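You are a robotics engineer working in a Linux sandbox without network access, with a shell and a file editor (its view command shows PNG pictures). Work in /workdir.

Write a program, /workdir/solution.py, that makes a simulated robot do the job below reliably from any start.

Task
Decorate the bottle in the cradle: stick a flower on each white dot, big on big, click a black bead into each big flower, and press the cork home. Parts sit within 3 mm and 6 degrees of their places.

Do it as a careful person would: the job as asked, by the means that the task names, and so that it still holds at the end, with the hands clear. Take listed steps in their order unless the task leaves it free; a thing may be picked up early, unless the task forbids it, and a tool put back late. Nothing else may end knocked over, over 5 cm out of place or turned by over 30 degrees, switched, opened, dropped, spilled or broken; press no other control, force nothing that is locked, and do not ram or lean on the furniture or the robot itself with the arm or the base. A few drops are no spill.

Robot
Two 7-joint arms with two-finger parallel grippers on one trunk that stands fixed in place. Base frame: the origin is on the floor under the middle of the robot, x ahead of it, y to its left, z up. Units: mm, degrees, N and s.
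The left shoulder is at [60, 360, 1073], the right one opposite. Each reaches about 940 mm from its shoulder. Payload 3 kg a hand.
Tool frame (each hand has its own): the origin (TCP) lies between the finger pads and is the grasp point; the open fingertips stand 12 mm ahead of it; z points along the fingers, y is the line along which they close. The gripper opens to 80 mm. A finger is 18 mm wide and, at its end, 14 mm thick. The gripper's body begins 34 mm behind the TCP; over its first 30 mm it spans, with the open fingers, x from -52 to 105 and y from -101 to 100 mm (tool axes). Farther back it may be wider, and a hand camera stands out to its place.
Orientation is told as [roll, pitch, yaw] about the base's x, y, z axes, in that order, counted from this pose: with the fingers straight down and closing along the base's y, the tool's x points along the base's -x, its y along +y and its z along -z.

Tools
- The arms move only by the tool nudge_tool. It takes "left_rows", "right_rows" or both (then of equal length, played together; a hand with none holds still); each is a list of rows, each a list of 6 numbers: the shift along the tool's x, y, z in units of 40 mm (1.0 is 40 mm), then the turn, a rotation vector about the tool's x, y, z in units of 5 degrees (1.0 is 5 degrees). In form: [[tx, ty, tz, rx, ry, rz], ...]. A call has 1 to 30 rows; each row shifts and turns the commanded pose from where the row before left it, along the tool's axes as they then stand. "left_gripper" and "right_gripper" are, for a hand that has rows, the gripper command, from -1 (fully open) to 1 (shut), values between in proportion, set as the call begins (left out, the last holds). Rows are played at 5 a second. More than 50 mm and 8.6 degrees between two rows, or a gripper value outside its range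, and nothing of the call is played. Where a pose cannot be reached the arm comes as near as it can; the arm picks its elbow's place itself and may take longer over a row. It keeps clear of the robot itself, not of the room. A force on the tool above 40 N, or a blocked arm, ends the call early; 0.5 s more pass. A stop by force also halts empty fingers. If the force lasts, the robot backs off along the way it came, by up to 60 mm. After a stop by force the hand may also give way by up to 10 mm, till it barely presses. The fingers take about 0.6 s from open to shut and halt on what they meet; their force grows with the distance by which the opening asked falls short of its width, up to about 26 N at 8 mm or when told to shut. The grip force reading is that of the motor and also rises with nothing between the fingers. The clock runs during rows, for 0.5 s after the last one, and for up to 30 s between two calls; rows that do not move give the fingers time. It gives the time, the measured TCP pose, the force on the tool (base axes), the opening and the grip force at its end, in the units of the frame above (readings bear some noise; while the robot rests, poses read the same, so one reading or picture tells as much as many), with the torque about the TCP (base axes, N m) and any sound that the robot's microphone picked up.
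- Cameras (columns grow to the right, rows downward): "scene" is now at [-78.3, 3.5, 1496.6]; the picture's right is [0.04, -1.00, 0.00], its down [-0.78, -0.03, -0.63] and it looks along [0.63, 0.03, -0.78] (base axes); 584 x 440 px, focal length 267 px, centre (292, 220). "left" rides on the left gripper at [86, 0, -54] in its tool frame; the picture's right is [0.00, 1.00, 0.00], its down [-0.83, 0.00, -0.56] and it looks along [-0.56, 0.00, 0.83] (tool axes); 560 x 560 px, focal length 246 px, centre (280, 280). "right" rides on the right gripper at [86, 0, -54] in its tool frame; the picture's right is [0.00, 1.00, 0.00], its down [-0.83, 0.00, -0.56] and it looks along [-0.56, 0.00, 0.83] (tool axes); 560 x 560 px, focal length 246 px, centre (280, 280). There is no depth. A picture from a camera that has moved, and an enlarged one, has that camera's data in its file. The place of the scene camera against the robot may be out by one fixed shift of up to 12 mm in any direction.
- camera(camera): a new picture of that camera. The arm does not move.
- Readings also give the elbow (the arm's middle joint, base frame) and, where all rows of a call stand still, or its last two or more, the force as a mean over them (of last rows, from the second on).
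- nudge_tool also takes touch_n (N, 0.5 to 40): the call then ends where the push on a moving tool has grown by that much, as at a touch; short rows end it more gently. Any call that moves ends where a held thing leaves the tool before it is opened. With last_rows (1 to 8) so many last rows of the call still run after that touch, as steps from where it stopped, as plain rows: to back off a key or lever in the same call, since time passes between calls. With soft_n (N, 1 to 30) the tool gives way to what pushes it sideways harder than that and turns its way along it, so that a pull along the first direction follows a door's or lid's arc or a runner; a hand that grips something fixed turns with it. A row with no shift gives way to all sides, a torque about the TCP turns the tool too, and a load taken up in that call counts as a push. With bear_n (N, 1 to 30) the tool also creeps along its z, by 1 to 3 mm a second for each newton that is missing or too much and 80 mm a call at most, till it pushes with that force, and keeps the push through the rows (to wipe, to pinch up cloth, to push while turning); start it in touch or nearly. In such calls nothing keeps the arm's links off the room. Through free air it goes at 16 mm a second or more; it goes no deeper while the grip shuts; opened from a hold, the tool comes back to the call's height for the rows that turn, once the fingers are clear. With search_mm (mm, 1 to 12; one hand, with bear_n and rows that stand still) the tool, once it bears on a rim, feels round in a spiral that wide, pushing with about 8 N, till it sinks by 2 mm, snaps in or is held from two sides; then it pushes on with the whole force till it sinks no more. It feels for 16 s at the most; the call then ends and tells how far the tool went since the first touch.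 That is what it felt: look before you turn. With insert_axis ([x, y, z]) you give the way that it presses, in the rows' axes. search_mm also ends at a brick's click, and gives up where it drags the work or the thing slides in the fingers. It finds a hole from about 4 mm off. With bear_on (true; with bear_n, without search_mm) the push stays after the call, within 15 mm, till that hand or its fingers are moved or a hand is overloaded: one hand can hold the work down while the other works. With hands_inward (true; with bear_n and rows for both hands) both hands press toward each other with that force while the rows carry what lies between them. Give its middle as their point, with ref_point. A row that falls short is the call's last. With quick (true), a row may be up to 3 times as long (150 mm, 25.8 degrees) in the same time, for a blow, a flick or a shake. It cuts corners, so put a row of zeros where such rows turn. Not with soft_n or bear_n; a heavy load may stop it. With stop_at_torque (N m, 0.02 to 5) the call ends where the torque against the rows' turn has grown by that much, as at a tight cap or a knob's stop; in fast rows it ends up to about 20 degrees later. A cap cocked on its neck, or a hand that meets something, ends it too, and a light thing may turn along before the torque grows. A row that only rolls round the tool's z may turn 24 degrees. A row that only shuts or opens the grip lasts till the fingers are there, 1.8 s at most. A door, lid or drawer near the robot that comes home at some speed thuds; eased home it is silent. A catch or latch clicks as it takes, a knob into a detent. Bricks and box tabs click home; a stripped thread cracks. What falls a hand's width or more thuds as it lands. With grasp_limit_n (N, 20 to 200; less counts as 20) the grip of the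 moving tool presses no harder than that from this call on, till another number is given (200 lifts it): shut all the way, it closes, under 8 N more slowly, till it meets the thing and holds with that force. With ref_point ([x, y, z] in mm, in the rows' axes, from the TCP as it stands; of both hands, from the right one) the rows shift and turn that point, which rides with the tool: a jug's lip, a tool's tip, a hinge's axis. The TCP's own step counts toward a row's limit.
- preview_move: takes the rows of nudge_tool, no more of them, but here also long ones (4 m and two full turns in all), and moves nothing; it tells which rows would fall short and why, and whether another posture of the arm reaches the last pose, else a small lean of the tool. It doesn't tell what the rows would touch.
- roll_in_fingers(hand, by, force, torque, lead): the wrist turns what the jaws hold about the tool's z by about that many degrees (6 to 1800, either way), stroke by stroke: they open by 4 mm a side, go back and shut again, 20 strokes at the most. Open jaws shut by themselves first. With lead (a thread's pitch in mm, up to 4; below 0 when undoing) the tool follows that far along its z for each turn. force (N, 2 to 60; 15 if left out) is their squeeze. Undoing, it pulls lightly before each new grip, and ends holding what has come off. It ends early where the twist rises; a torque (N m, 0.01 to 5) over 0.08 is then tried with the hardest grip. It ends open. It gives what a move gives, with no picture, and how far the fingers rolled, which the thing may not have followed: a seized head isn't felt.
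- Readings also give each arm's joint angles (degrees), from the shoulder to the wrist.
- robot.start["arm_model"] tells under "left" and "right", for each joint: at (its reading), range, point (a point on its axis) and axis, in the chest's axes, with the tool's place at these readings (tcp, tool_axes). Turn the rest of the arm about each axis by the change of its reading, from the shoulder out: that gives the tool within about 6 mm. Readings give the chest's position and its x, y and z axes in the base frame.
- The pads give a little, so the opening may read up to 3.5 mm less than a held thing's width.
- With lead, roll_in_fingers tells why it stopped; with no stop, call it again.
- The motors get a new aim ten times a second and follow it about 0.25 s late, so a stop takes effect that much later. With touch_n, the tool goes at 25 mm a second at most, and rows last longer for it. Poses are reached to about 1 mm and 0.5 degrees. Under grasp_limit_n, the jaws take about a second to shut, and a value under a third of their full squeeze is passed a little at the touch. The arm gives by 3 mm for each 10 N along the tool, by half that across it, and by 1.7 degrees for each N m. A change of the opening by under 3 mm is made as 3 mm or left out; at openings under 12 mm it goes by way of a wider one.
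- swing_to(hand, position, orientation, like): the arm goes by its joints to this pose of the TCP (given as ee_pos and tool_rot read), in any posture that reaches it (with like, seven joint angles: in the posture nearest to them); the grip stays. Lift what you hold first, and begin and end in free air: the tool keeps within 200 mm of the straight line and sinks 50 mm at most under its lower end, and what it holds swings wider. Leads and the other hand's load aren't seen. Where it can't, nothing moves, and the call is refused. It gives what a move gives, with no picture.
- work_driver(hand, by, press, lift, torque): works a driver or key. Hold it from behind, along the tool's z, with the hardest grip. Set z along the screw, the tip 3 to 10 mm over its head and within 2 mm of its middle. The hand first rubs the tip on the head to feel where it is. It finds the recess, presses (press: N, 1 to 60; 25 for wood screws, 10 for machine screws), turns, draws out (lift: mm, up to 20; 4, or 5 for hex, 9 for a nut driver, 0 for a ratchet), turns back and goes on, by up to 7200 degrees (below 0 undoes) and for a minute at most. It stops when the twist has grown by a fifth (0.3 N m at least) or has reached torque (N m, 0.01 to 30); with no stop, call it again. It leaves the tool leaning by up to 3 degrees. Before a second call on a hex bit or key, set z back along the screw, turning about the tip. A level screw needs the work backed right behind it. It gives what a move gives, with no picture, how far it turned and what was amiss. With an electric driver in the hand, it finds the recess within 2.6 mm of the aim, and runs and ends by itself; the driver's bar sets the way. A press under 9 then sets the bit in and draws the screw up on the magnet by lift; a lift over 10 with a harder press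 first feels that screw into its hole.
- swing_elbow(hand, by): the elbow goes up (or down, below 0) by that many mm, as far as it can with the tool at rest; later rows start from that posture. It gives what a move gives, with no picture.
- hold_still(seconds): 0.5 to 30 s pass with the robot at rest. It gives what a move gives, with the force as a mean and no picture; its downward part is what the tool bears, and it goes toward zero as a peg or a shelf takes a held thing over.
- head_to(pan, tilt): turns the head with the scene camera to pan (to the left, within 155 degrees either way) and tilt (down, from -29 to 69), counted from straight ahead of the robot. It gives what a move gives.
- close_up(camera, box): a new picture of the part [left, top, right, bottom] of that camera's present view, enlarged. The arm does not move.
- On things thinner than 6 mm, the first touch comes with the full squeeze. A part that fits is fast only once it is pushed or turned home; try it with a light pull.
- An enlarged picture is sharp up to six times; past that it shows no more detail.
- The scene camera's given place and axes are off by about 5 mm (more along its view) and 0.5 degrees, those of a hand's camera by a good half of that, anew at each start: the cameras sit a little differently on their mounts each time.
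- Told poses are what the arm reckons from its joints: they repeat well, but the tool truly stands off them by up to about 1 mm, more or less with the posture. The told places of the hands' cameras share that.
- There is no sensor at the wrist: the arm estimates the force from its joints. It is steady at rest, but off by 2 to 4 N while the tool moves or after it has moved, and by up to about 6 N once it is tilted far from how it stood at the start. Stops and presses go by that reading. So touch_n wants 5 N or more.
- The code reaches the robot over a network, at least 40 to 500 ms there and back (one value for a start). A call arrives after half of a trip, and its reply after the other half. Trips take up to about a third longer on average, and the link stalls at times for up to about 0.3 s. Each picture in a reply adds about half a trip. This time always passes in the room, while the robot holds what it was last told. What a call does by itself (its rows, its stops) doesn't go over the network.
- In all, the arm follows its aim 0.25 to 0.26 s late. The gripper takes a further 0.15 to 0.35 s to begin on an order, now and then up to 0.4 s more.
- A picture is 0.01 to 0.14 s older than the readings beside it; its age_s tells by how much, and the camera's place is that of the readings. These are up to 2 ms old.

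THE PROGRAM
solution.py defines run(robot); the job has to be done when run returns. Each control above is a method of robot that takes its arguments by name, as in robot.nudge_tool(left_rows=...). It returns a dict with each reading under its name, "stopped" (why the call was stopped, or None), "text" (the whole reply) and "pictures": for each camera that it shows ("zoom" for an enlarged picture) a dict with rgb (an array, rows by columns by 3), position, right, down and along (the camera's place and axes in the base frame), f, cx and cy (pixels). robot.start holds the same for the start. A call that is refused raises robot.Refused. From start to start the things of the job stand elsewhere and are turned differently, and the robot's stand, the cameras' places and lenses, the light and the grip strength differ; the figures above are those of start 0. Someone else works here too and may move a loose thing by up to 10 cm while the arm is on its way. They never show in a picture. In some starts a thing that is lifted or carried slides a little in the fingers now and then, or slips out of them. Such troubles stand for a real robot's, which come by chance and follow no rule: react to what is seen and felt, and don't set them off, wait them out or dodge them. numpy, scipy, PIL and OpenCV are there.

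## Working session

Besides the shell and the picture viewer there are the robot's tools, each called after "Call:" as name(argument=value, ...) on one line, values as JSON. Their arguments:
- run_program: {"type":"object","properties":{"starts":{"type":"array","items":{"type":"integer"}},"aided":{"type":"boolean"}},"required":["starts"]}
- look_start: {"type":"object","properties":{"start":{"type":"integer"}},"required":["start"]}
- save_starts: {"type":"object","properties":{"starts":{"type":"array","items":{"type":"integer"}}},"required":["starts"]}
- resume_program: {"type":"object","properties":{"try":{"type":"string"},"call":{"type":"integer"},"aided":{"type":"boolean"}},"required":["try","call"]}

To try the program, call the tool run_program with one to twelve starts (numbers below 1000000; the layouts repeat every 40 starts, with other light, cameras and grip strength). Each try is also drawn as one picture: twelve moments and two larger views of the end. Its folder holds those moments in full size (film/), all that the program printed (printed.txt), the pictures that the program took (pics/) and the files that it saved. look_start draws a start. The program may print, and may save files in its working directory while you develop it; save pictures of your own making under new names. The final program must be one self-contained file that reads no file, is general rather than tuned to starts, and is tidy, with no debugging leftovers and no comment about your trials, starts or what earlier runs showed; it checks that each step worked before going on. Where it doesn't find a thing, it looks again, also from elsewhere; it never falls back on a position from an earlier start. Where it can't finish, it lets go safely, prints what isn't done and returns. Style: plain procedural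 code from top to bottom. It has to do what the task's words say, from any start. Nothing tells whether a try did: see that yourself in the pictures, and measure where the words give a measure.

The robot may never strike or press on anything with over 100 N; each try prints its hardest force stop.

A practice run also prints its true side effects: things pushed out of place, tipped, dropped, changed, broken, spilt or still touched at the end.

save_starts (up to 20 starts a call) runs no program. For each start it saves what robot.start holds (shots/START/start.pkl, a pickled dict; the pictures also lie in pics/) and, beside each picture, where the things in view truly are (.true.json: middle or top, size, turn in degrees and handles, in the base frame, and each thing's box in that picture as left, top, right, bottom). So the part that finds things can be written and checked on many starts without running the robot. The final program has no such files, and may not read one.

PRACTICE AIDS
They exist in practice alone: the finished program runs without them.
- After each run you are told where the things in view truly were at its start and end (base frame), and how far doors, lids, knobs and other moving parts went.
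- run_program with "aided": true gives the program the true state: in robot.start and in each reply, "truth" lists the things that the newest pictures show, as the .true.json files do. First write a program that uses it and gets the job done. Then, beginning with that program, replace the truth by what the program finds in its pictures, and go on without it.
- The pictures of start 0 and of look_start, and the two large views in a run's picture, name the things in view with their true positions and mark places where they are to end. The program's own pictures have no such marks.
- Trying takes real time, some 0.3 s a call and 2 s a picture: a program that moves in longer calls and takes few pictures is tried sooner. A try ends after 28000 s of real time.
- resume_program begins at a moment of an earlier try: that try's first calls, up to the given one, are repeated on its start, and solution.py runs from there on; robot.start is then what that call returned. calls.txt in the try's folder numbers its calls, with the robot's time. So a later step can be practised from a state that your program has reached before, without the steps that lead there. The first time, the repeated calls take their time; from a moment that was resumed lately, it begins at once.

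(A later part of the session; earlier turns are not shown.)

```bash
cd /workdir; cat src/g_*.py src/h_*.py
```

```text
# ---------------------------------------------------------------- finding the parts

def ring_of(image, radius, count):
    """The image as it is at points on a ring round each pixel."""
    shifts = np.round(revolved([(radius, 0)], count)[:, :2]).astype(int)
    return [np.roll(image, shift, (0, 1)) for shift in shifts]


def peaks(strength, least, apart):
    """Row, column and strength of the peaks of an image that lie well apart."""
    strength, found = strength.copy(), []
    while strength.max() > least and len(found) < 12:
        row, column = np.unravel_index(strength.argmax(), strength.shape)
        found.append((row, column, strength.max()))
        cv2.circle(strength, (int(column), int(row)), int(apart(strength.max())), 0, -1)
    return found


def sightings(view, middle, half):
    """Rough guesses at the parts that a view shows in a square about a point."""
    steps = np.arange(-half, half + 1.0)
    plan = to_bench(middle) + np.dstack(np.meshgrid(steps, steps, [0]))
    plan[..., 2] = ground_under(plan, [TABLE, BOARD, BOTTLE[1]]) + 5.5
    grid = from_bench(plan)
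    pixels = pixels_of(view, grid)
    bottle = points_of(state["bottle"])
    behind_bottle = filled(view, pixels_of(view, np.vstack([bottle, bottle + UP * 8])))
    seen = (np.isfinite(ground_under(plan, WORK_AREA))
            & ((pixels > 0) & (pixels < len(view["rgb"]))).all(2)
            & ((grid - view["eye"]) @ view["axes"][:, 2] > 0)
            & (sample(hidden_by_hand(view).astype(np.float32), pixels) == 0)
            & ((sample(behind_bottle.astype(np.float32), pixels) == 0) | (plan[..., 2] > 0)))

    def plan_of(image):
        return sample(cv2.GaussianBlur(image, (0, 0), 0.3 * scale_at(view, middle)), pixels)

    def depth_of(mask, gaps):
        disc = cv2.getStructuringElement(cv2.MORPH_ELLIPSE, (gaps, gaps))
        whole = cv2.morphologyEx(np.pad(mask & seen, 9).astype(np.uint8), cv2.MORPH_CLOSE, disc)
        return cv2.GaussianBlur(cv2.distanceTransform(whole, cv2.DIST_L2, 5), (0, 0), 1)[9:-9, 9:-9]

    dark = cv2.morphologyEx(plan_of(shade_of(view, "bead")), cv2.MORPH_OPEN, np.ones((3, 3)))
    inner = np.percentile(ring_of(dark, 2, 4) + ring_of(dark, 4, 8), 70, axis=0)
    contrast = cv2.GaussianBlur(np.percentile(ring_of(dark, 9.5, 16), 30, axis=0) / inner, (0, 0), 1)
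    red, green, blue = colours = np.array([cv2.blur(plan_of(c), (4, 4)) for c in true_colours(view)])
    black = seen & (colours.max(0) < 1.35 * colours.min(0)) & (dark < 2.6)
    brown = (green < 0.8 * red) & (blue < 0.9 * green)
    found = [("big" if depth > 8 else "small", row, column, depth / 4) for row, column, depth
             in peaks(depth_of(plan_of(shade_of(view, "flower")) < 1.4, 9), 3.2, lambda depth: 1.6 * depth + 4)]
    found += [("bead", *peak) for peak in peaks(contrast * black, 1.12, lambda _: 11)]
    found += [("cork", row, column, depth / 6) for row, column, depth
              in peaks(depth_of(brown, 3), 6, lambda _: 40)]
    return [{"kind": kind, "centre": grid[row, column], "axes": np.eye(3), "sure": sure}
            for kind, row, column, sure in found]


def gap_between(a, b):
    return np.linalg.norm((a["centre"] - b["centre"])[:2])


def alike(a, b, within):
    return FAMILY[a["kind"]] == FAMILY[b["kind"]] and gap_between(a, b) < within


def forget(*parts):
    state["loose"] = [other for other in state["loose"] if not any(other is part for part in parts)]


def look_over(hand, point, half, distance):
    """Look down at a square of the bench and note the loose parts in it."""
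    if face(hand, point, distance):
        for part in sightings(close_up(hand, point, 1.15 * half), point, half):
            same = [known for known in state["loose"] + fitted() if alike(part, known, 10)]
            if all(known["sure"] < part["sure"] for known in same):
                forget(*same)
                state["loose"].append(part)


def nearest_hand(point):
    return min(state["hands"], key=lambda hand: np.linalg.norm(point - SHOULDERS[hand]))


def survey(rows, half, distance):
    """Look over the bench afresh, square by square."""
    state["loose"] = []
    points = [from_bench([u, v, BOARD_TOP]) for u in np.arange(-350 + half, 500, 1.3 * half) for v in rows]
    for hand in state["hands"]:
        for point in points:
            if nearest_hand(point) == hand:
                look_over(hand, point, half, distance)


def relief(flower, view):
    """How deeply the face that the view shows is grooved: the glued underside is smooth."""
    radius = SHAPES[flower["kind"]][0][:, 0].max()
    height = 4.4 * np.sign((view["eye"] - flower["centre"]) @ flower["axes"][:, 2])
    rings = revolved([(share * radius, height) for share in (0.35, 0.45, 0.55)], 72)
    pixels = pixels_of(view, rings @ flower["axes"].T + flower["centre"]).reshape(3, 72, 2)
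    shades = sample(np.log(smooth_colours(view, 1.5).sum(0) + 1), pixels)
    return np.abs(np.fft.rfft(shades)[:, 5:21:5]).mean() / 36


def right_way_up(hand, flower, views):
    """The flower with its axis pointing out of its grooved face."""
    def slant(view):
        return 90 - abs(90 - angle_between(view["eye"] - flower["centre"], flower["axes"][:, 2]))

    for side in (1, -1):
        if min(map(slant, views)) > 50 and face(hand, flower["centre"], 170, [side * flower["axes"][:, 2]]):
            views = views + [close_up(hand, flower["centre"], 26)]
            flower = fit_part(flower, views)
    view = min(views, key=slant)
    top_shows = (view["eye"] - flower["centre"]) @ flower["axes"][:, 2] > 0
    if slant(view) < 60 and top_shows != (relief(flower, view) > 0.007):
        flower = fit_part(dict(flower, axes=flower["axes"] @ turn([180, 0, 0])), views)
    return flower


def best_fit(kinds, centre, views):
    """The part, of these kinds and however it lies about a point, that best matches the views."""
    guesses = []
    for kind in kinds:
        if FAMILY[kind] == "flower":
            lies = [(0, 0, spin) for spin in (0, 24, 48)]
            lies += [(way, tilt, spin) for tilt in (40, 90) for way in range(0, 360, 60) for spin in (0, 36)]
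        else:
            lies = [(way, tilt, 0) for tilt in (90, 135) for way in range(0, 360, 30)]
            lies += [(0, 0, 0), (0, 180, 0)]
        guesses += [{"kind": kind, "centre": centre, "axes": axes}
                    for axes in Rotation.from_euler("ZXZ", lies, degrees=True).as_matrix()]
    wide = 6 if kinds == ["cork"] else 3
    fits = [fit_part(guess, views, reaches=(wide, wide, 2, 1)) for guess in guesses]
    fits = [fit_part(fit, views, reaches=(1.6, 1.2, 0.8, 0.6))
            for fit in sorted(fits, key=lambda fit: -fit["match"])[:6]]
    return max(fits, key=lambda fit: fit["match"])


def meeting_point(views, points):
    """Where the sight lines from the views through the points come closest together."""
    flats = [np.eye(3) - np.outer(*[unit(point - view["eye"])] * 2) for view, point in zip(views, points)]
    flats.append(0.02 * np.eye(3))
    return np.linalg.solve(sum(flats), sum(flat @ point for flat, point in zip(flats, points + points[:1])))


def rested(part):
    """The part, set level and on the ground under it where it nearly is so already."""
    axis, tilt = part["axes"][:, 2], tilt_of(part)
    even = 90 * round(tilt / 90)
    if abs(tilt - even) < 8:
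        part = dict(part, axes=turn(unit(np.cross(UP, axis)) * (even - tilt)) @ part["axes"])
    lowest = to_bench(points_of(part))[:, 2].min()
    gap = ground_under(to_bench(part["centre"]), GROUND) - lowest
    return dict(part, centre=part["centre"] + UP * (0.6 * gap if abs(gap) < 3 else 0))


def inspect(part):
    """Look closely, from two sides, at what was sighted, and note how it truly lies."""
    hand = nearest_hand(part["centre"])
    spot, views, centres = part, [], []
    for aside in (0, 35):
        if face(hand, spot["centre"], 165, [view["axes"][:, 2] for view in views] or [-UP], aside):
            views.append(close_up(hand, spot["centre"], 40 if part["kind"] == "cork" else 28))
            near = [other for other in sightings(views[-1], spot["centre"], 40) if alike(other, spot, 18)
                    and not any(alike(other, done, 7) for done in fitted())]
            if not near and not centres:
                break
            spot = min(near, key=lambda other: gap_between(other, spot), default=spot)
            centres.append(spot["centre"])
    forget(part)
    if len(centres) < 2:
        return None
    kinds = [kind for kind in FAMILY if FAMILY[kind] == FAMILY[part["kind"]]]
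    part = best_fit(kinds, meeting_point(views, centres), views)
    log('fit', part)  # DEV
    if part["match"] < 0.48 or any(alike(part, done, 7) for done in fitted()):
        return None
    if FAMILY[part["kind"]] == "flower":
        part = right_way_up(hand, part, views)
    forget(*[other for other in state["loose"] if alike(other, part, 12)])
    state["loose"].append(dict(rested(part), sure=9))
    return state["loose"][-1]


def neighbours_of(part):
    """The loose parts that lie close by a part, nearest first, freshly measured."""
    def near():
        return [other for other in state["loose"] if other is not part and gap_between(other, part) < 60]

    forget(*near())
    look_over(nearest_hand(part["centre"]), part["centre"], 70, 165)
    measured = [inspect(other) for other in near() if other["sure"] > SURE]
    return sorted(filter(None, measured), key=lambda other: gap_between(other, part))


def find(kind, near):
    """A loose part of this kind, freshly measured; the bench is searched again if need be."""
    def doubt(part):
        return (np.linalg.norm(part["centre"] - near) + 1000 * (part["kind"] != kind)
                + 20000 * max(0, SURE - part["sure"]))

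    for search in [None, ([-40], 150, 330), ([-115, 70], 100, 230), ([-150, -30, 90], 85, 200)]:
        if search:
            survey(*search)
        for _ in range(7):
            hopes = [part for part in state["loose"] if FAMILY[part["kind"]] == FAMILY[kind]
                     and (part["kind"] == kind or "match" not in part)]
            if not hopes:
                break
            rough = min(hopes, key=doubt)
            part = inspect(rough)
            if part and part["kind"] == kind:
                return part
            if not part and rough["sure"] > SURE:
                look_over(nearest_hand(rough["centre"]), rough["centre"], 125, 280)
                forget(*[other for other in state["loose"] if alike(other, rough, 4)])
    raise Trouble(f"no loose {NAMES[kind]} was found")


# ---------------------------------------------------------------- planning

def in_hand(part, pose):
    """A part of the room in the frame of the tool."""
    axes = axes_of(pose)
    return dict(part, centre=(part["centre"] - pose[:3]) @ axes, axes=axes.T @ part["axes"])


def in_room(held, pose):
    axes = axes_of(pose)
    return dict(held, centre=pose[:3] + axes @ held["centre"], axes=axes @ held["axes"])


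def width_of(held):
    return np.ptp(points_of(held)[:, 1])


def shortfall(kind, centres, axes):
    """How far short of its seat a held part must stay to keep the fingertips off the work."""
    corners = block([-PAD_HALF_WIDTH, PAD_HALF_WIDTH], [0], [FINGERTIP, -6], 0)[:, :3]
    ahead = (centres * axes).sum(-1) - (axes @ corners.T).min(-1)
    return np.maximum(0, ahead - SHOULDER[kind] + 0.7)


def wound(poses):
    """The poses at each winding of the wrist, and for each the row that it came from."""
    poses = np.c_[poses[:, :5], (poses[:, 5] + 180) % 360 - 180]
    every = np.vstack([poses + [0, 0, 0, 0, 0, turns * 360] for turns in (0, -1, 1)])
    keep = np.abs(every[:, 5]) < 275
    return every[keep], np.tile(np.arange(len(poses)), 3)[keep]


def pose_costs(hand, poses, openings, columns):
    """What speaks against each pose: nearness of obstacles, strain, and the way there."""
    costs = np.full(len(poses), np.inf)
    for opening in np.unique(openings):
        rows = np.flatnonzero(np.broadcast_to(openings, len(poses)) == opening)
        rows = rows[clearance(poses[rows], opening, columns) > 0.2]
        if len(rows):
            gaps = clearance(poses[rows] + np.r_[4 * UP, 0, 0, 0], opening, columns)
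            costs[rows] = 3 * np.exp(-gaps / 2)
    free = np.isfinite(costs)
    if free.any():
        costs[free] += strain(hand, poses[free]) + effort(hand, poses[free]) / 4
    return costs


def grips(hand, part, to_fit):
    """Poses in which the fingers would hold the part, with an opening and a cost for each.

    A grip `to_fit` has to be square to the part and to leave its lower end free.
    """
    kind, axis = part["kind"], part["axes"][:, 2]
    across = part["axes"][:, 0] if abs(axis[2]) > 0.98 else np.cross(UP, axis)
    first = np.degrees(np.arctan2(across[1], across[0])) - 90
    rolls = (0, -10, 10, -20, 20, -30, 30) if kind == "cork" else (0,)
    angles = np.array([[0, 0, 0, roll, pitch, first + yaw] for roll in rolls
                       for pitch in range(-35, 51, 5) for yaw in range(0, 360, 9)])
    skew = np.degrees(np.arcsin(np.abs(axes_of(angles)[:, :, 1] @ axis).clip(0, 1)))
    keep = skew < (10 if to_fit else 91 if kind == "bead" else 35)
    angles, skew = angles[keep], skew[keep]
    axes = axes_of(angles)
    spans = np.einsum("pi,ni->np", points_of(part) - part["centre"], axes[:, :, 1])
    widths = np.ptp(spans, axis=1)
    openings = np.ceil(widths / 2) * 2 + 5
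    middles = part["centre"] + axes[:, :, 1] * (spans.max(1) + spans.min(1))[:, None] / 2
    forward = unit(np.cross(axes[:, :, 1], UP))
    columns = [column for column in obstacles(part) if gap_beside(to_bench(part["centre"]), column) < 60]
    tips = np.array([np.vstack([fingertips(opening), fingertips(width - 1)])[:, :3]
                     for opening, width in zip(openings, widths)]) @ axes.transpose(0, 2, 1)
    lying = np.einsum("nij,i->nj", axes, axis)
    patch = block(*[size * np.array([-1, 0, 1]) for size in CONTACT[kind]], [0], 0)[:, :2]
    patch = (patch[:, :1] * lying[:, None, ::2]
             + patch[:, 1:] * unit(lying[:, None, 2::-2] * [1, -1] + 1e-9))
    best, poses = np.full(len(angles), np.inf), angles.copy()
    for offset in np.arange(-7.5, 8, 1.5):
        places = middles - axes[:, :, 2] * (2 if kind == "cork" else 5) + forward * offset
        points = to_bench(places[:, None] + tips)
        least = (ground_under(points, columns, 1.2) + 0.7 - points[..., 2]).max(1).clip(0)
        for lift in (0, 0.7, 1.5, 2.5):
            lifted = places + np.outer(least + lift, UP)
            centres = np.einsum("nij,ni->nj", axes, part["centre"] - lifted)
            touches = centres[:, None, ::2] + patch
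            margins = np.minimum(PAD_HALF_WIDTH - np.abs(touches[..., 0]), FINGERTIP - touches[..., 1])
            hold = np.clip(margins / 3 + 0.5, 0, 1).mean(1)
            short = shortfall(kind, centres, lying) * to_fit
            costs = 6 * (1 - hold) + 0.02 * np.abs(centres[:, 0]) + 0.6 * short + 0.05 * lift
            costs[(hold < 0.4) | (short > MAY_STOP_SHORT[kind] - 0.05)] = np.inf
            poses[costs < best, :3] = lifted[costs < best]
            best = np.minimum(best, costs)
    best += np.minimum(skew, 25) / 6 + np.abs(angles[:, 3]) / 15 + np.abs(angles[:, 4]) / 60
    if FAMILY[kind] == "flower":
        best += 1.5 * (widths - widths.min()) / (0.045 * widths.min())
    poses, rows = wound(poses[np.isfinite(best)])
    best, openings = best[np.isfinite(best)][rows], openings[np.isfinite(best)][rows]
    for side, pose in state["tried"]:
        best += (side == hand) * (0.7 + 2 * (np.abs(poses - pose).max(1) < 25))
    return poses, openings, best + pose_costs(hand, poses, openings, obstacles(part))


def poses_about(centre, axis, point, pointing):
    """Poses, all round an axis of the room, that lay a point and a line of the tool on it."""
    first = Rotation.align_vectors([axis], [pointing])[0].as_matrix()
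    axes = turn(np.outer(np.arange(0, 360, 6), axis)) @ first
    poses = np.c_[centre - axes @ point, angles_of(axes)]
    return wound(poses[(np.abs(poses[:, 3]) < 45) & (np.abs(poses[:, 4]) < 83)])[0]


def seatings(hand, held, seat, but=None, slack=0.8):
    """Poses in which the held part would sit in its seat, with a cost for each."""
    kind, pointing = held["kind"], unit(held["axes"][:, 2] * [1, 0, 1])
    short = shortfall(kind, held["centre"], pointing)
    outward = seat["axes"][:, 2]
    poses = poses_about(seat["centre"] + outward * (SHOULDER[kind] + short), outward, held["centre"], pointing)
    costs = pose_costs(hand, poses + np.r_[slack * outward, 0, 0, 0], width_of(held) + 4, obstacles(but))
    return poses, costs + np.abs(poses[:, 3]) / 15


def layings(hand, held, but=None):
    """Poses that would lay the held part on a free spot of the board, ready for a better grip."""
    columns = [column for column in obstacles(but) if column not in (TABLE, BOARD, SHEET)]
    spots = block(np.arange(-180, 281, 20), np.arange(-100, 41, 20), [BOARD_TOP], 0)[:, :3]
    room = np.min([gap_beside(spots, column) for column in columns], 0)
    room = np.minimum(room, 25 + np.abs(gap_beside(spots, SHEET)))
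    handy = np.abs(np.linalg.norm(from_bench(spots) - SHOULDERS[hand], axis=1) - 680)
    shared = np.max([np.linalg.norm(from_bench(spots) - place, axis=1) for place in SHOULDERS.values()], 0)
    spot = spots[np.argmax(6 * room.clip(max=50) - handy / 2 - (shared - 780).clip(0))]
    spot = from_bench([spot[0], spot[1], ground_under(spot, GROUND)])
    poses = np.array([pose_with(spot, held["centre"], 0, pitch, yaw)
                      for pitch in range(-35, 51, 5) for yaw in range(-260, 261, 20)])
    bottoms = carried(poses, points_of(held))[..., 2].min(1)
    lowest = np.minimum(bottoms, carried(poses, fingertips(30)[:, :3])[..., 2].min(1))
    poses[:, 2] += spot[2] + 0.8 - lowest
    axes = axes_of(poses) @ held["axes"][:, 2]
    tilts = angle_between(axes, UP)
    if FAMILY[held["kind"]] == "flower":
        costs = np.where(tilts < 35, tilts / 15, 6 + np.abs(tilts - 88) / 8)
    else:
        way = from_bench([-1, 0, 0]) - from_bench([0, 0, 0]) if held["kind"] == "cork" else SHOULDERS[hand] - spot
        costs = np.abs(tilts - 90) / 10 + angle_between(axes * [1, 1, 0] + 1e-9, way * [1, 1, 0]) / 40
    costs += (bottoms - lowest) / 3
    rows = cheapest(costs, 150)
    return poses[rows], costs[rows] + pose_costs(hand, poses[rows], width_of(held) + 8, obstacles(but))


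def touchings(hand, point, direction, columns):
    """Poses in which the shut fingertips would bear on a point, best first, each with its tip."""
    found = []
    for lean in (0, -15, 15, -30, 30, 45, 60, 75, -60, -75):
        pointing = turn([0, lean, 0]) @ UP
        tip = np.array([PAD_HALF_WIDTH * np.sign(lean), 0, FINGERTIP])
        poses = poses_about(point - direction, direction, tip, pointing)
        if len(poses):
            costs = pose_costs(hand, poses, 0, columns) + abs(lean) / 30 + np.abs(poses[:, 3]) / 15
            found += [(cost, pose, tip) for cost, pose in zip(costs, poses)]
    return [found[k][1:] for k in cheapest([way[0] for way in found], 15)]


def nudgings(hand, flower):
    """Poses with a side of the shut fingers close by a flower, best first, each with the way to push.

    Best is along the bottle, which slides freely in its cradle: away from the end stop at first.
    """
    foot = flower["centre"] - UP * (SHOULDER[flower["kind"]] - 2.5)
    apart = SHAPES[flower["kind"]][0][:, 0].max() + FINGER_THICKNESS + 2
    swings, sides, pitches, _ = block(range(-180, 180, 15), [-90, 90], range(-30, 46, 15), 0).T
    ways = turn(np.outer(swings, UP)) @ -state["bottle"]["axes"][:, 0]
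    poses, rows = wound(np.array([
        pose_with(foot - way * apart, [-PAD_HALF_WIDTH * np.sign(pitch), 0, FINGERTIP],
                  0, pitch, np.degrees(np.arctan2(way[1], way[0])) + side)
        for way, side, pitch in zip(ways, sides, pitches)]))
    forth = np.abs(swings) / 15 + state["slid"] / 3
    back = (180 - np.abs(swings)) / 15 + 9 * (state["slid"] < 4)
    costs = pose_costs(hand, poses, 3, obstacles(flower)) + (np.minimum(forth, back) + np.abs(pitches) / 60)[rows]
    return [(poses[k], ways[rows[k]]) for k in cheapest(costs, 15)]


def plans(part, seat):
    """Ways to pick a part up, best first: to fit it in a seat or, with none, to lay it down anew."""
    found = []
    for hand in seat["hands"] if seat else state["hands"]:
        poses, openings, costs = grips(hand, part, seat is not None)
        onward = {}
        for k in cheapest(costs, 300):
            if len(found) > 5 and costs[k] > sorted(plan["cost"] for plan in found)[5]:
                break
            held = in_hand(part, poses[k])
            lean = round(np.degrees(np.arctan2(*held["axes"][::2, 2])) / 5)
            if lean not in onward:
                ends = seatings(hand, held, seat, part) if seat else layings(hand, held, part)
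                onward[lean] = ends[1].min(initial=np.inf)
            if np.isfinite(onward[lean]):
                found.append({"hand": hand, "pose": poses[k], "opening": openings[k],
                              "cost": costs[k] + onward[lean]})
    return sorted(found, key=lambda plan: plan["cost"])
```

```bash
cd /workdir; cat src/i_*.py src/f_*.py
```

```text
# ---------------------------------------------------------------- handling

def creep(hand, pose, touch):
    """Move slowly to a pose. Tells whether something was touched on the way."""
    stopped = go(hand, [pose], step=1.5, touch_n=touch)
    if stopped and "as much as was asked" not in stopped:
        raise Trouble(f"the {hand} arm was stopped: {stopped}")
    return bool(stopped)


def rise(hand, height=25):
    """Lift the hand straight up."""
    move(hand, [shifted(state[hand]["pose"], UP * height)], step=12)


def let_go(hand, wider=7):
    """Open the fingers a little, leave the part where it is, and lift the hand off it."""
    arm = state[hand]
    arm["held"] = None
    set_opening(hand, arm["opening"] + wider)
    rise(hand)


def check_grip(hand):
    held = state[hand]["held"]
    if state[hand]["opening"] < 0.6 * np.ptp(np.vstack(SHAPES[held["kind"]]), axis=0).min() + 2:
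        state[hand]["held"] = None
        raise Trouble(f"the {NAMES[held['kind']]} is not between the fingers")


def pick(part, plan):
    """Take a part as planned. Tells whether the hand could get there."""
    hand, pose = plan["hand"], plan["pose"]
    make_room_for(hand)
    if not travel(hand, shifted(pose, UP * 30), plan["opening"] + 8, [pose]):
        return False
    seen = fit_part(part, [close_up(hand, part["centre"], 32)], (3, 3, 0.5, 1, 1, 3))
    log('hover', seen)  # DEV
    forget(part)
    state["tried"].append((hand, pose))
    state["last seen"] = part["centre"]
    if not seen["shown"]:
        seen = part
    elif seen["match"] < 0.55 * part["match"]:
        raise Trouble(f"the {NAMES[part['kind']]} is no longer where it was")
    pose = shifted(pose, seen["centre"] - part["centre"])
    move(hand, [shifted(pose, UP * 14)], opening=plan["opening"])
    move(hand, [shifted(pose, UP * 6)], step=4)
    if creep(hand, pose, 7) and state[hand]["pose"][2] > pose[2] + 2:
        raise Trouble(f"the fingers did not get round the {NAMES[part['kind']]}")
    held = in_hand(seen, state[hand]["pose"])
    print('   at grip', (state[hand]["pose"] - pose).round(1))  # DEV
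    play(hand, [STILL] * 6, opening=0)
    state[hand]["held"] = dict(held, centre=held["centre"] * [1, 0, 1])
    check_grip(hand)
    rise(hand)
    check_grip(hand)
    return True


def lay_down(hand):
    """Lay the held part on a free spot of the board."""
    make_room_for(hand)
    held = state[hand]["held"]
    poses, costs = layings(hand, held)
    for k in cheapest(costs, 12):
        if travel(hand, shifted(poses[k], UP * 20), then=[poses[k]]):
            check_grip(hand)
            move(hand, [shifted(poses[k], UP * 6)], step=5)
            creep(hand, poses[k], 6)
            laid = in_room(held, state[hand]["pose"])
            state["last seen"] = laid["centre"]
            let_go(hand)
            state["loose"].append({"kind": held["kind"], "centre": laid["centre"], "axes": laid["axes"], "sure": 2})
            return state["loose"][-1]
    raise Trouble(f"there is no way to lay the {NAMES[held['kind']]} down")


def lay_anew(part):
    """Pick a part up anyhow and lay it on a free spot. Gives it there, or None."""
    for plan in plans(part, None)[:8]:
        log('stage', part, plan)  # DEV
        if pick(part, plan):
            return lay_down(plan["hand"])
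    return None


def fetch(seat):
    """Get a part into a grip from which it fits a seat.

    Where there is no such grip, the part is laid down anew, or else what lies in the way.
    """
    kind, near = seat["kind"], seat["centre"]
    for _ in range(6):
        part = find(kind, near)
        neighbours = neighbours_of(part)
        for plan in plans(part, seat)[:6]:
            log('plan', part, plan)  # DEV
            if pick(part, plan):
                return plan["hand"]
        laid = lay_anew(part)
        if not laid and not any(lay_anew(other) for other in neighbours):
            raise Trouble(f"the {NAMES[kind]} cannot be gripped where it lies")
        near = (laid or part)["centre"]
    raise Trouble(f"the {NAMES[kind]} would not lie well for a grip")


def held_as_seen(held, view):
    """How a view shows the held part to sit between the pads, which keep it square to them."""
    tool, closing = axes_of(view["pose"]), np.array([0, 1, 0])
    pointing = unit(held["axes"][:, 2] * [1, 0, 1])
    square = Rotation.align_vectors([pointing], [held["axes"][:, 2]])[0].as_matrix() @ held["axes"]
    sight = unit(held["centre"] * [1, 0, 1] - CAMERA_PLACE)
    axes = block_diag(*[tool @ np.c_[np.cross(closing, line), closing, line] for line in (sight, pointing)])
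    spins = [0] if held["kind"] in HEADS else [0, -20, 20]
    fits = []
    for slide, tip, spin, _ in block([0, -2.5, 2.5], [0, -15, 15], spins, 0):
        guess = dict(held, centre=held["centre"] + slide * np.cross(closing, sight), gripped=True,
                     axes=turn(closing * tip) @ turn(pointing * spin) @ square)
        fits.append(fit_part(in_room(guess, view["pose"]), [view], (2, 0.3, 0.08, 0.3, 3, 10), axes,
                             (2, 1.6, 1.2, 0.8, 0.6)))
    best = max(fits, key=lambda fit: fit["match"] - 0.004 * angle_between(fit["axes"][:, 2], tool @ pointing))
    return dict(best, gripped=False)


def look_at_held(hand):
    """Measure again how the held part sits between the pads."""
    arm = state[hand]
    check_grip(hand)
    held = arm["held"]
    view = close_up(hand, in_room(held, arm["pose"])["centre"], 4 + 0.8 * np.ptp(points_of(held), axis=0).max())
    dump('held', view, held=held)  # DEV
    seen = held_as_seen(held, view)
    log('held', seen, was=held, now=in_hand(seen, arm["pose"]))  # DEV
    if seen["match"] < 0.3:
        raise Trouble(f"the {NAMES[held['kind']]} does not sit well in the fingers")
    arm["held"] = in_hand(seen, arm["pose"])


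def seated(hand, seat, like):
    """The pose, nearest in its angles to a given one, that has the held part in its seat."""
    held, outward = state[hand]["held"], seat["axes"][:, 2]
    pointing = unit(held["axes"][:, 2] * [1, 0, 1])
    tool = axes_of(like)
    tool = Rotation.align_vectors([outward], [tool @ pointing])[0].as_matrix() @ tool
    angles = angles_of(tool)
    angles[2] += 360 * round((like[5] - angles[2]) / 360)
    height = SHOULDER[held["kind"]] + shortfall(held["kind"], held["centre"], pointing)
    return pose_with(seat["centre"] + outward * height, held["centre"], *angles)


def bring(hand, seat):
    """Carry the held part to where the camera sees it and its seat. Gives the seated pose."""
    poses, costs = seatings(hand, state[hand]["held"], seat, slack=2)
    outward = seat["axes"][:, 2]
    for k in cheapest(costs, 15):
        over = shifted(poses[k], outward * 22)
        aside = np.cross(axes_of(over)[:, 1], UP) * (22 + 0.4 * max(0, over[4] - 30))
        hover = shifted(over, aside if outward[2] > 0.5 else 10 * outward + 6 * UP)
        if travel(hand, hover, then=[over, poses[k]]):
            look_at_held(hand)
            return poses[k]
    raise Trouble(f"the {hand} hand cannot bring the {NAMES[seat['kind']]} to its place")


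def bear(hand, direction, force, travel_limit):
    """Move along a line, step by step, till the hand pushes with a force or something snaps.

    The hand gives way to side forces.
    """
    arm = state[hand]
    axes, start, snapped = axes_of(arm["pose"]), arm["pose"][:3], state["snapped"]
    for _ in range(25):
        felt = arm["force"] - arm["idle force"]
        missing = force + felt @ direction
        print('     push %.1f' % ((arm["pose"][:3] - start) @ direction), arm["pose"][:3].round(1), felt.round(1), state['snapped'])  # DEV
        if abs(missing) < 2 or abs((arm["pose"][:3] - start) @ direction) > travel_limit:
            return
        sideways = felt - direction * (felt @ direction)
        step = direction * np.clip(missing / 2.8, -4, 3) + np.clip(sideways / 12, -0.6, 0.6)
        if play(hand, [[*(step @ axes / 80), 0, 0, 0]] * 2 + [STILL] * 2) or state["snapped"] != snapped:
            return


def press(hand, point, direction, force, seconds, but, slope=0):
    """Press on a point with the shut fingertips, which dip toward the side of the slope.

    Gives how far past the point they came, or None if the hand cannot get there.
    """
    arm = state[hand]
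    for pose, tip in touchings(hand, point, unit(direction - slope), obstacles(but)):
        if travel(hand, shifted(pose, -14 * direction), 0, [pose]):
            move(hand, [shifted(pose, -5 * direction)], step=3)
            arm["idle force"] = arm["force"]
            print('   press pose', pose.round(1))  # DEV
            if not creep(hand, shifted(pose, 9 * direction), 6):
                raise Trouble("the fingertips met nothing to press on")
            if not state["snapped"]:
                bear(hand, direction, force, 25)
            note(state["robot"].hold_still(seconds=seconds))
            reached = arm["pose"][:3]
            move(hand, [shifted(arm["pose"], -14 * direction)], step=4)
            move(hand, [shifted(pose, -14 * direction)], step=8)
            return (reached + axes_of(pose) @ tip - point) @ direction
    return None


def brace(hand):
    """Stand the shut fingers just behind the end stop of the cradle, so the board cannot slide."""
    along = state["bench"]["axes"][:, 0]
    for pose, _ in touchings(hand, from_bench([END_STOP[1] + 2, 0, -10]), -along, obstacles()):
        if travel(hand, shifted(pose, 8 * along), 0, [pose]):
            print('   brace', pose.round())  # DEV
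            creep(hand, pose, 6)
            return
    raise Trouble(f"the {hand} hand cannot reach the end stop of the cradle")


# ---------------------------------------------------------------- seeing the parts

def true_colours(view):
    """Red, green and blue of a hand camera's picture, without the camera's colour cast."""
    white = state[view["camera"]]["white"].astype(np.float32)
    return smooth_colours(view, 1.2) / white[:, None, None] + 2


def shade_of(view, family):
    """A picture in which parts of a family are darker than what lies round them."""
    if family not in view:
        red, green, blue = true_colours(view)
        if family == "rims":
            shade = 0.25 * np.sqrt(np.dstack([red, green, blue]))
        elif family == "flower":
            shade = 3 * np.clip(blue / green + np.abs(red / green - 1.12) / 2, 0.3, 1)
        elif family == "bead":
            shade = 0.35 * np.sqrt(np.abs(red - blue) + np.abs(red - green) + 0.5 * green)
        else:
            shade = (5 * np.clip(green / red, 0.72, 0.86) + 0.8 * np.log(green)
                     + 2 * np.clip(blue / red - 1.3, 0, 1))
        view[family] = shade
    return view[family]


def hidden_by_hand(view):
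    """A mask of the fingers and the gripper's body in a hand camera's picture."""
    if "hidden" not in view:
        inner = view["opening"] / 2
        boxes = [block([-30, 33], [-100, 100], [-60, -33], 0)]
        for side in (-1, 1):
            boxes.append(block([-9.5, 9.5], side * (inner + np.array([0, 15])), [-8, 12.5], 0))
            boxes.append(block([-12, 12], side * (inner + np.array([0, 30])), [-34, -8], 0))
        corners = [view["pose"][:3] + box[:, :3] @ axes_of(view["pose"]).T for box in boxes]
        view["hidden"] = np.any([filled(view, pixels_of(view, box), 3) for box in corners], 0)
    return view["hidden"]


def silhouette(part, view):
    """Points of a part that lie on its outline in a view, and the outward normals there."""
    points, normals = [], []
    covered = hidden_by_hand(view).astype(np.uint8)
    for piece in SHAPES[part["kind"]][:1 if part.get("sunk") else None]:
        piece = piece @ part["axes"].T + part["centre"]
        flat = pixels_of(view, piece)
        hull = cv2.convexHull(flat.astype(np.float32), returnPoints=False)[:, 0]
        cv2.fillConvexPoly(covered, np.round(8 * flat[hull] - 4).astype(np.int32), 1, shift=3)
        loop = np.r_[hull, hull[0]]
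        run = np.r_[0, np.linalg.norm(np.diff(flat[loop], axis=0), axis=1).cumsum()]
        marks = np.arange(0, run[-1], 0.6 * scale_at(view, part["centre"]))
        points.append(np.transpose([np.interp(marks, run, piece[loop, k]) for k in range(3)]))
        rim = pixels_of(view, points[-1])
        normals.append(unit(np.roll(rim, -1, 0) - np.roll(rim, 1, 0))[:, ::-1] * [1, -1])
    points, normals = np.vstack(points), np.vstack(normals)
    covered[[0, -1]] = covered[:, [0, -1]] = 1
    beside = (pixels_of(view, points) + 3 * normals).astype(int).clip(0, len(covered) - 1)
    free = (covered[beside[:, 1], beside[:, 0]] == 0) & ~screened(points, view["eye"])
    return points[free], normals[free]


def rims(part, view):
    """Points on the round edges of a bead's or cork's head that face a view, and normals there."""
    profile = np.array(HEADS[part["kind"]])
    sides = np.diff(np.vstack([profile[0] * [0, 1], profile, profile[-1] * [0, 1]]), axis=0)
    faces = revolved(unit(sides[:, ::-1] * [1, -1]), 60).reshape(-1, 60, 3) @ part["axes"].T
    points = revolved(profile, 60).reshape(-1, 60, 3) @ part["axes"].T + part["centre"]
    sights = unit(view["eye"] - points)
    facing = np.maximum((faces[:-1] * sights).sum(2), (faces[1:] * sights).sum(2)) > 0.05
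    flat = pixels_of(view, points)
    normals = unit(np.roll(flat, -1, 1) - np.roll(flat, 1, 1))[..., ::-1] * [1, -1]
    at = flat.astype(int).clip(0, len(view["rgb"]) - 1)
    free = facing & ~hidden_by_hand(view)[at[..., 1], at[..., 0]]
    return points[free], normals[free]


def edges_near(part, view, reach):
    """For each point of the outline: how far outside it the picture's edge lies, and how clear
    that edge is; and how the point moves outward with each shift and turn of the part."""
    by_rims = part.get("gripped") and part["kind"] in HEADS
    points, normals = rims(part, view) if by_rims else silhouette(part, view)
    if len(points) < 3:
        return np.zeros(0), np.zeros(0), np.zeros((0, 6))
    offsets = np.arange(-reach - 0.3, reach + 0.31, 0.1)
    across = normals[:, None] * offsets[:, None] * scale_at(view, part["centre"])
    shades = sample(shade_of(view, "rims" if by_rims else FAMILY[part["kind"]]),
                    pixels_of(view, points)[:, None] + across)
    shades = cv2.GaussianBlur(shades, (0, 1), 1.5)
    rises = shades[:, 6:] - shades[:, :-6]
    if by_rims:
        rises = np.linalg.norm(rises, axis=2)
    elif part["kind"] == "bead":
        rises = np.maximum(rises, -0.5 * rises)
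    best = (rises * (1 - 0.5 * (offsets[3:-3] / reach) ** 2)).argmax(1)
    clear = np.clip(rises[np.arange(len(best)), best] / 0.3, 0, 1)
    sights = (points - view["eye"]) @ view["axes"]
    slant = -(normals * sights[:, :2]).sum(1) / sights[:, 2]
    outward = np.c_[normals, slant] @ view["axes"].T
    levers = np.radians(np.cross(points - part["centre"], outward))
    return offsets[3:-3][best], clear, np.c_[outward, levers]


def fit_part(part, views, doubt=(5, 5, 5, 30, 30, 30), axes=np.eye(6), reaches=(3, 2.4, 1.8, 1.2, 0.8, 0.6)):
    """Move a part till its outline lies on the edges in the views.

    `doubt` tells how far it may be off along and about the given axes. The result has a
    "match", the share of its outline that is borne out by an edge, and tells if it is "shown".
    """
    basis = axes * doubt
    moved = np.zeros(6)
    for reach in reaches:
        found = [edges_near(part, view, reach) for view in views]
        misses, clear, slopes = [np.concatenate(column) for column in zip(*found)]
        slopes, change = slopes @ basis, np.zeros(6)
        for _ in range(3):
            weights = 3 * clear / (1 + (3 * (misses - slopes @ change) / reach) ** 2) / reach
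            change = np.linalg.solve((slopes.T * weights) @ slopes + np.eye(6),
                                     (slopes.T * weights) @ misses - moved)
        moved += change
        step = basis @ change
        part = dict(part, centre=part["centre"] + step[:3], axes=turn(step[3:]) @ part["axes"])
    agreement = clear * np.exp(-((misses - slopes @ change) / 0.25) ** 2)
    return dict(part, match=agreement.sum() / max(len(agreement), 20), shown=len(agreement) > 25)
```

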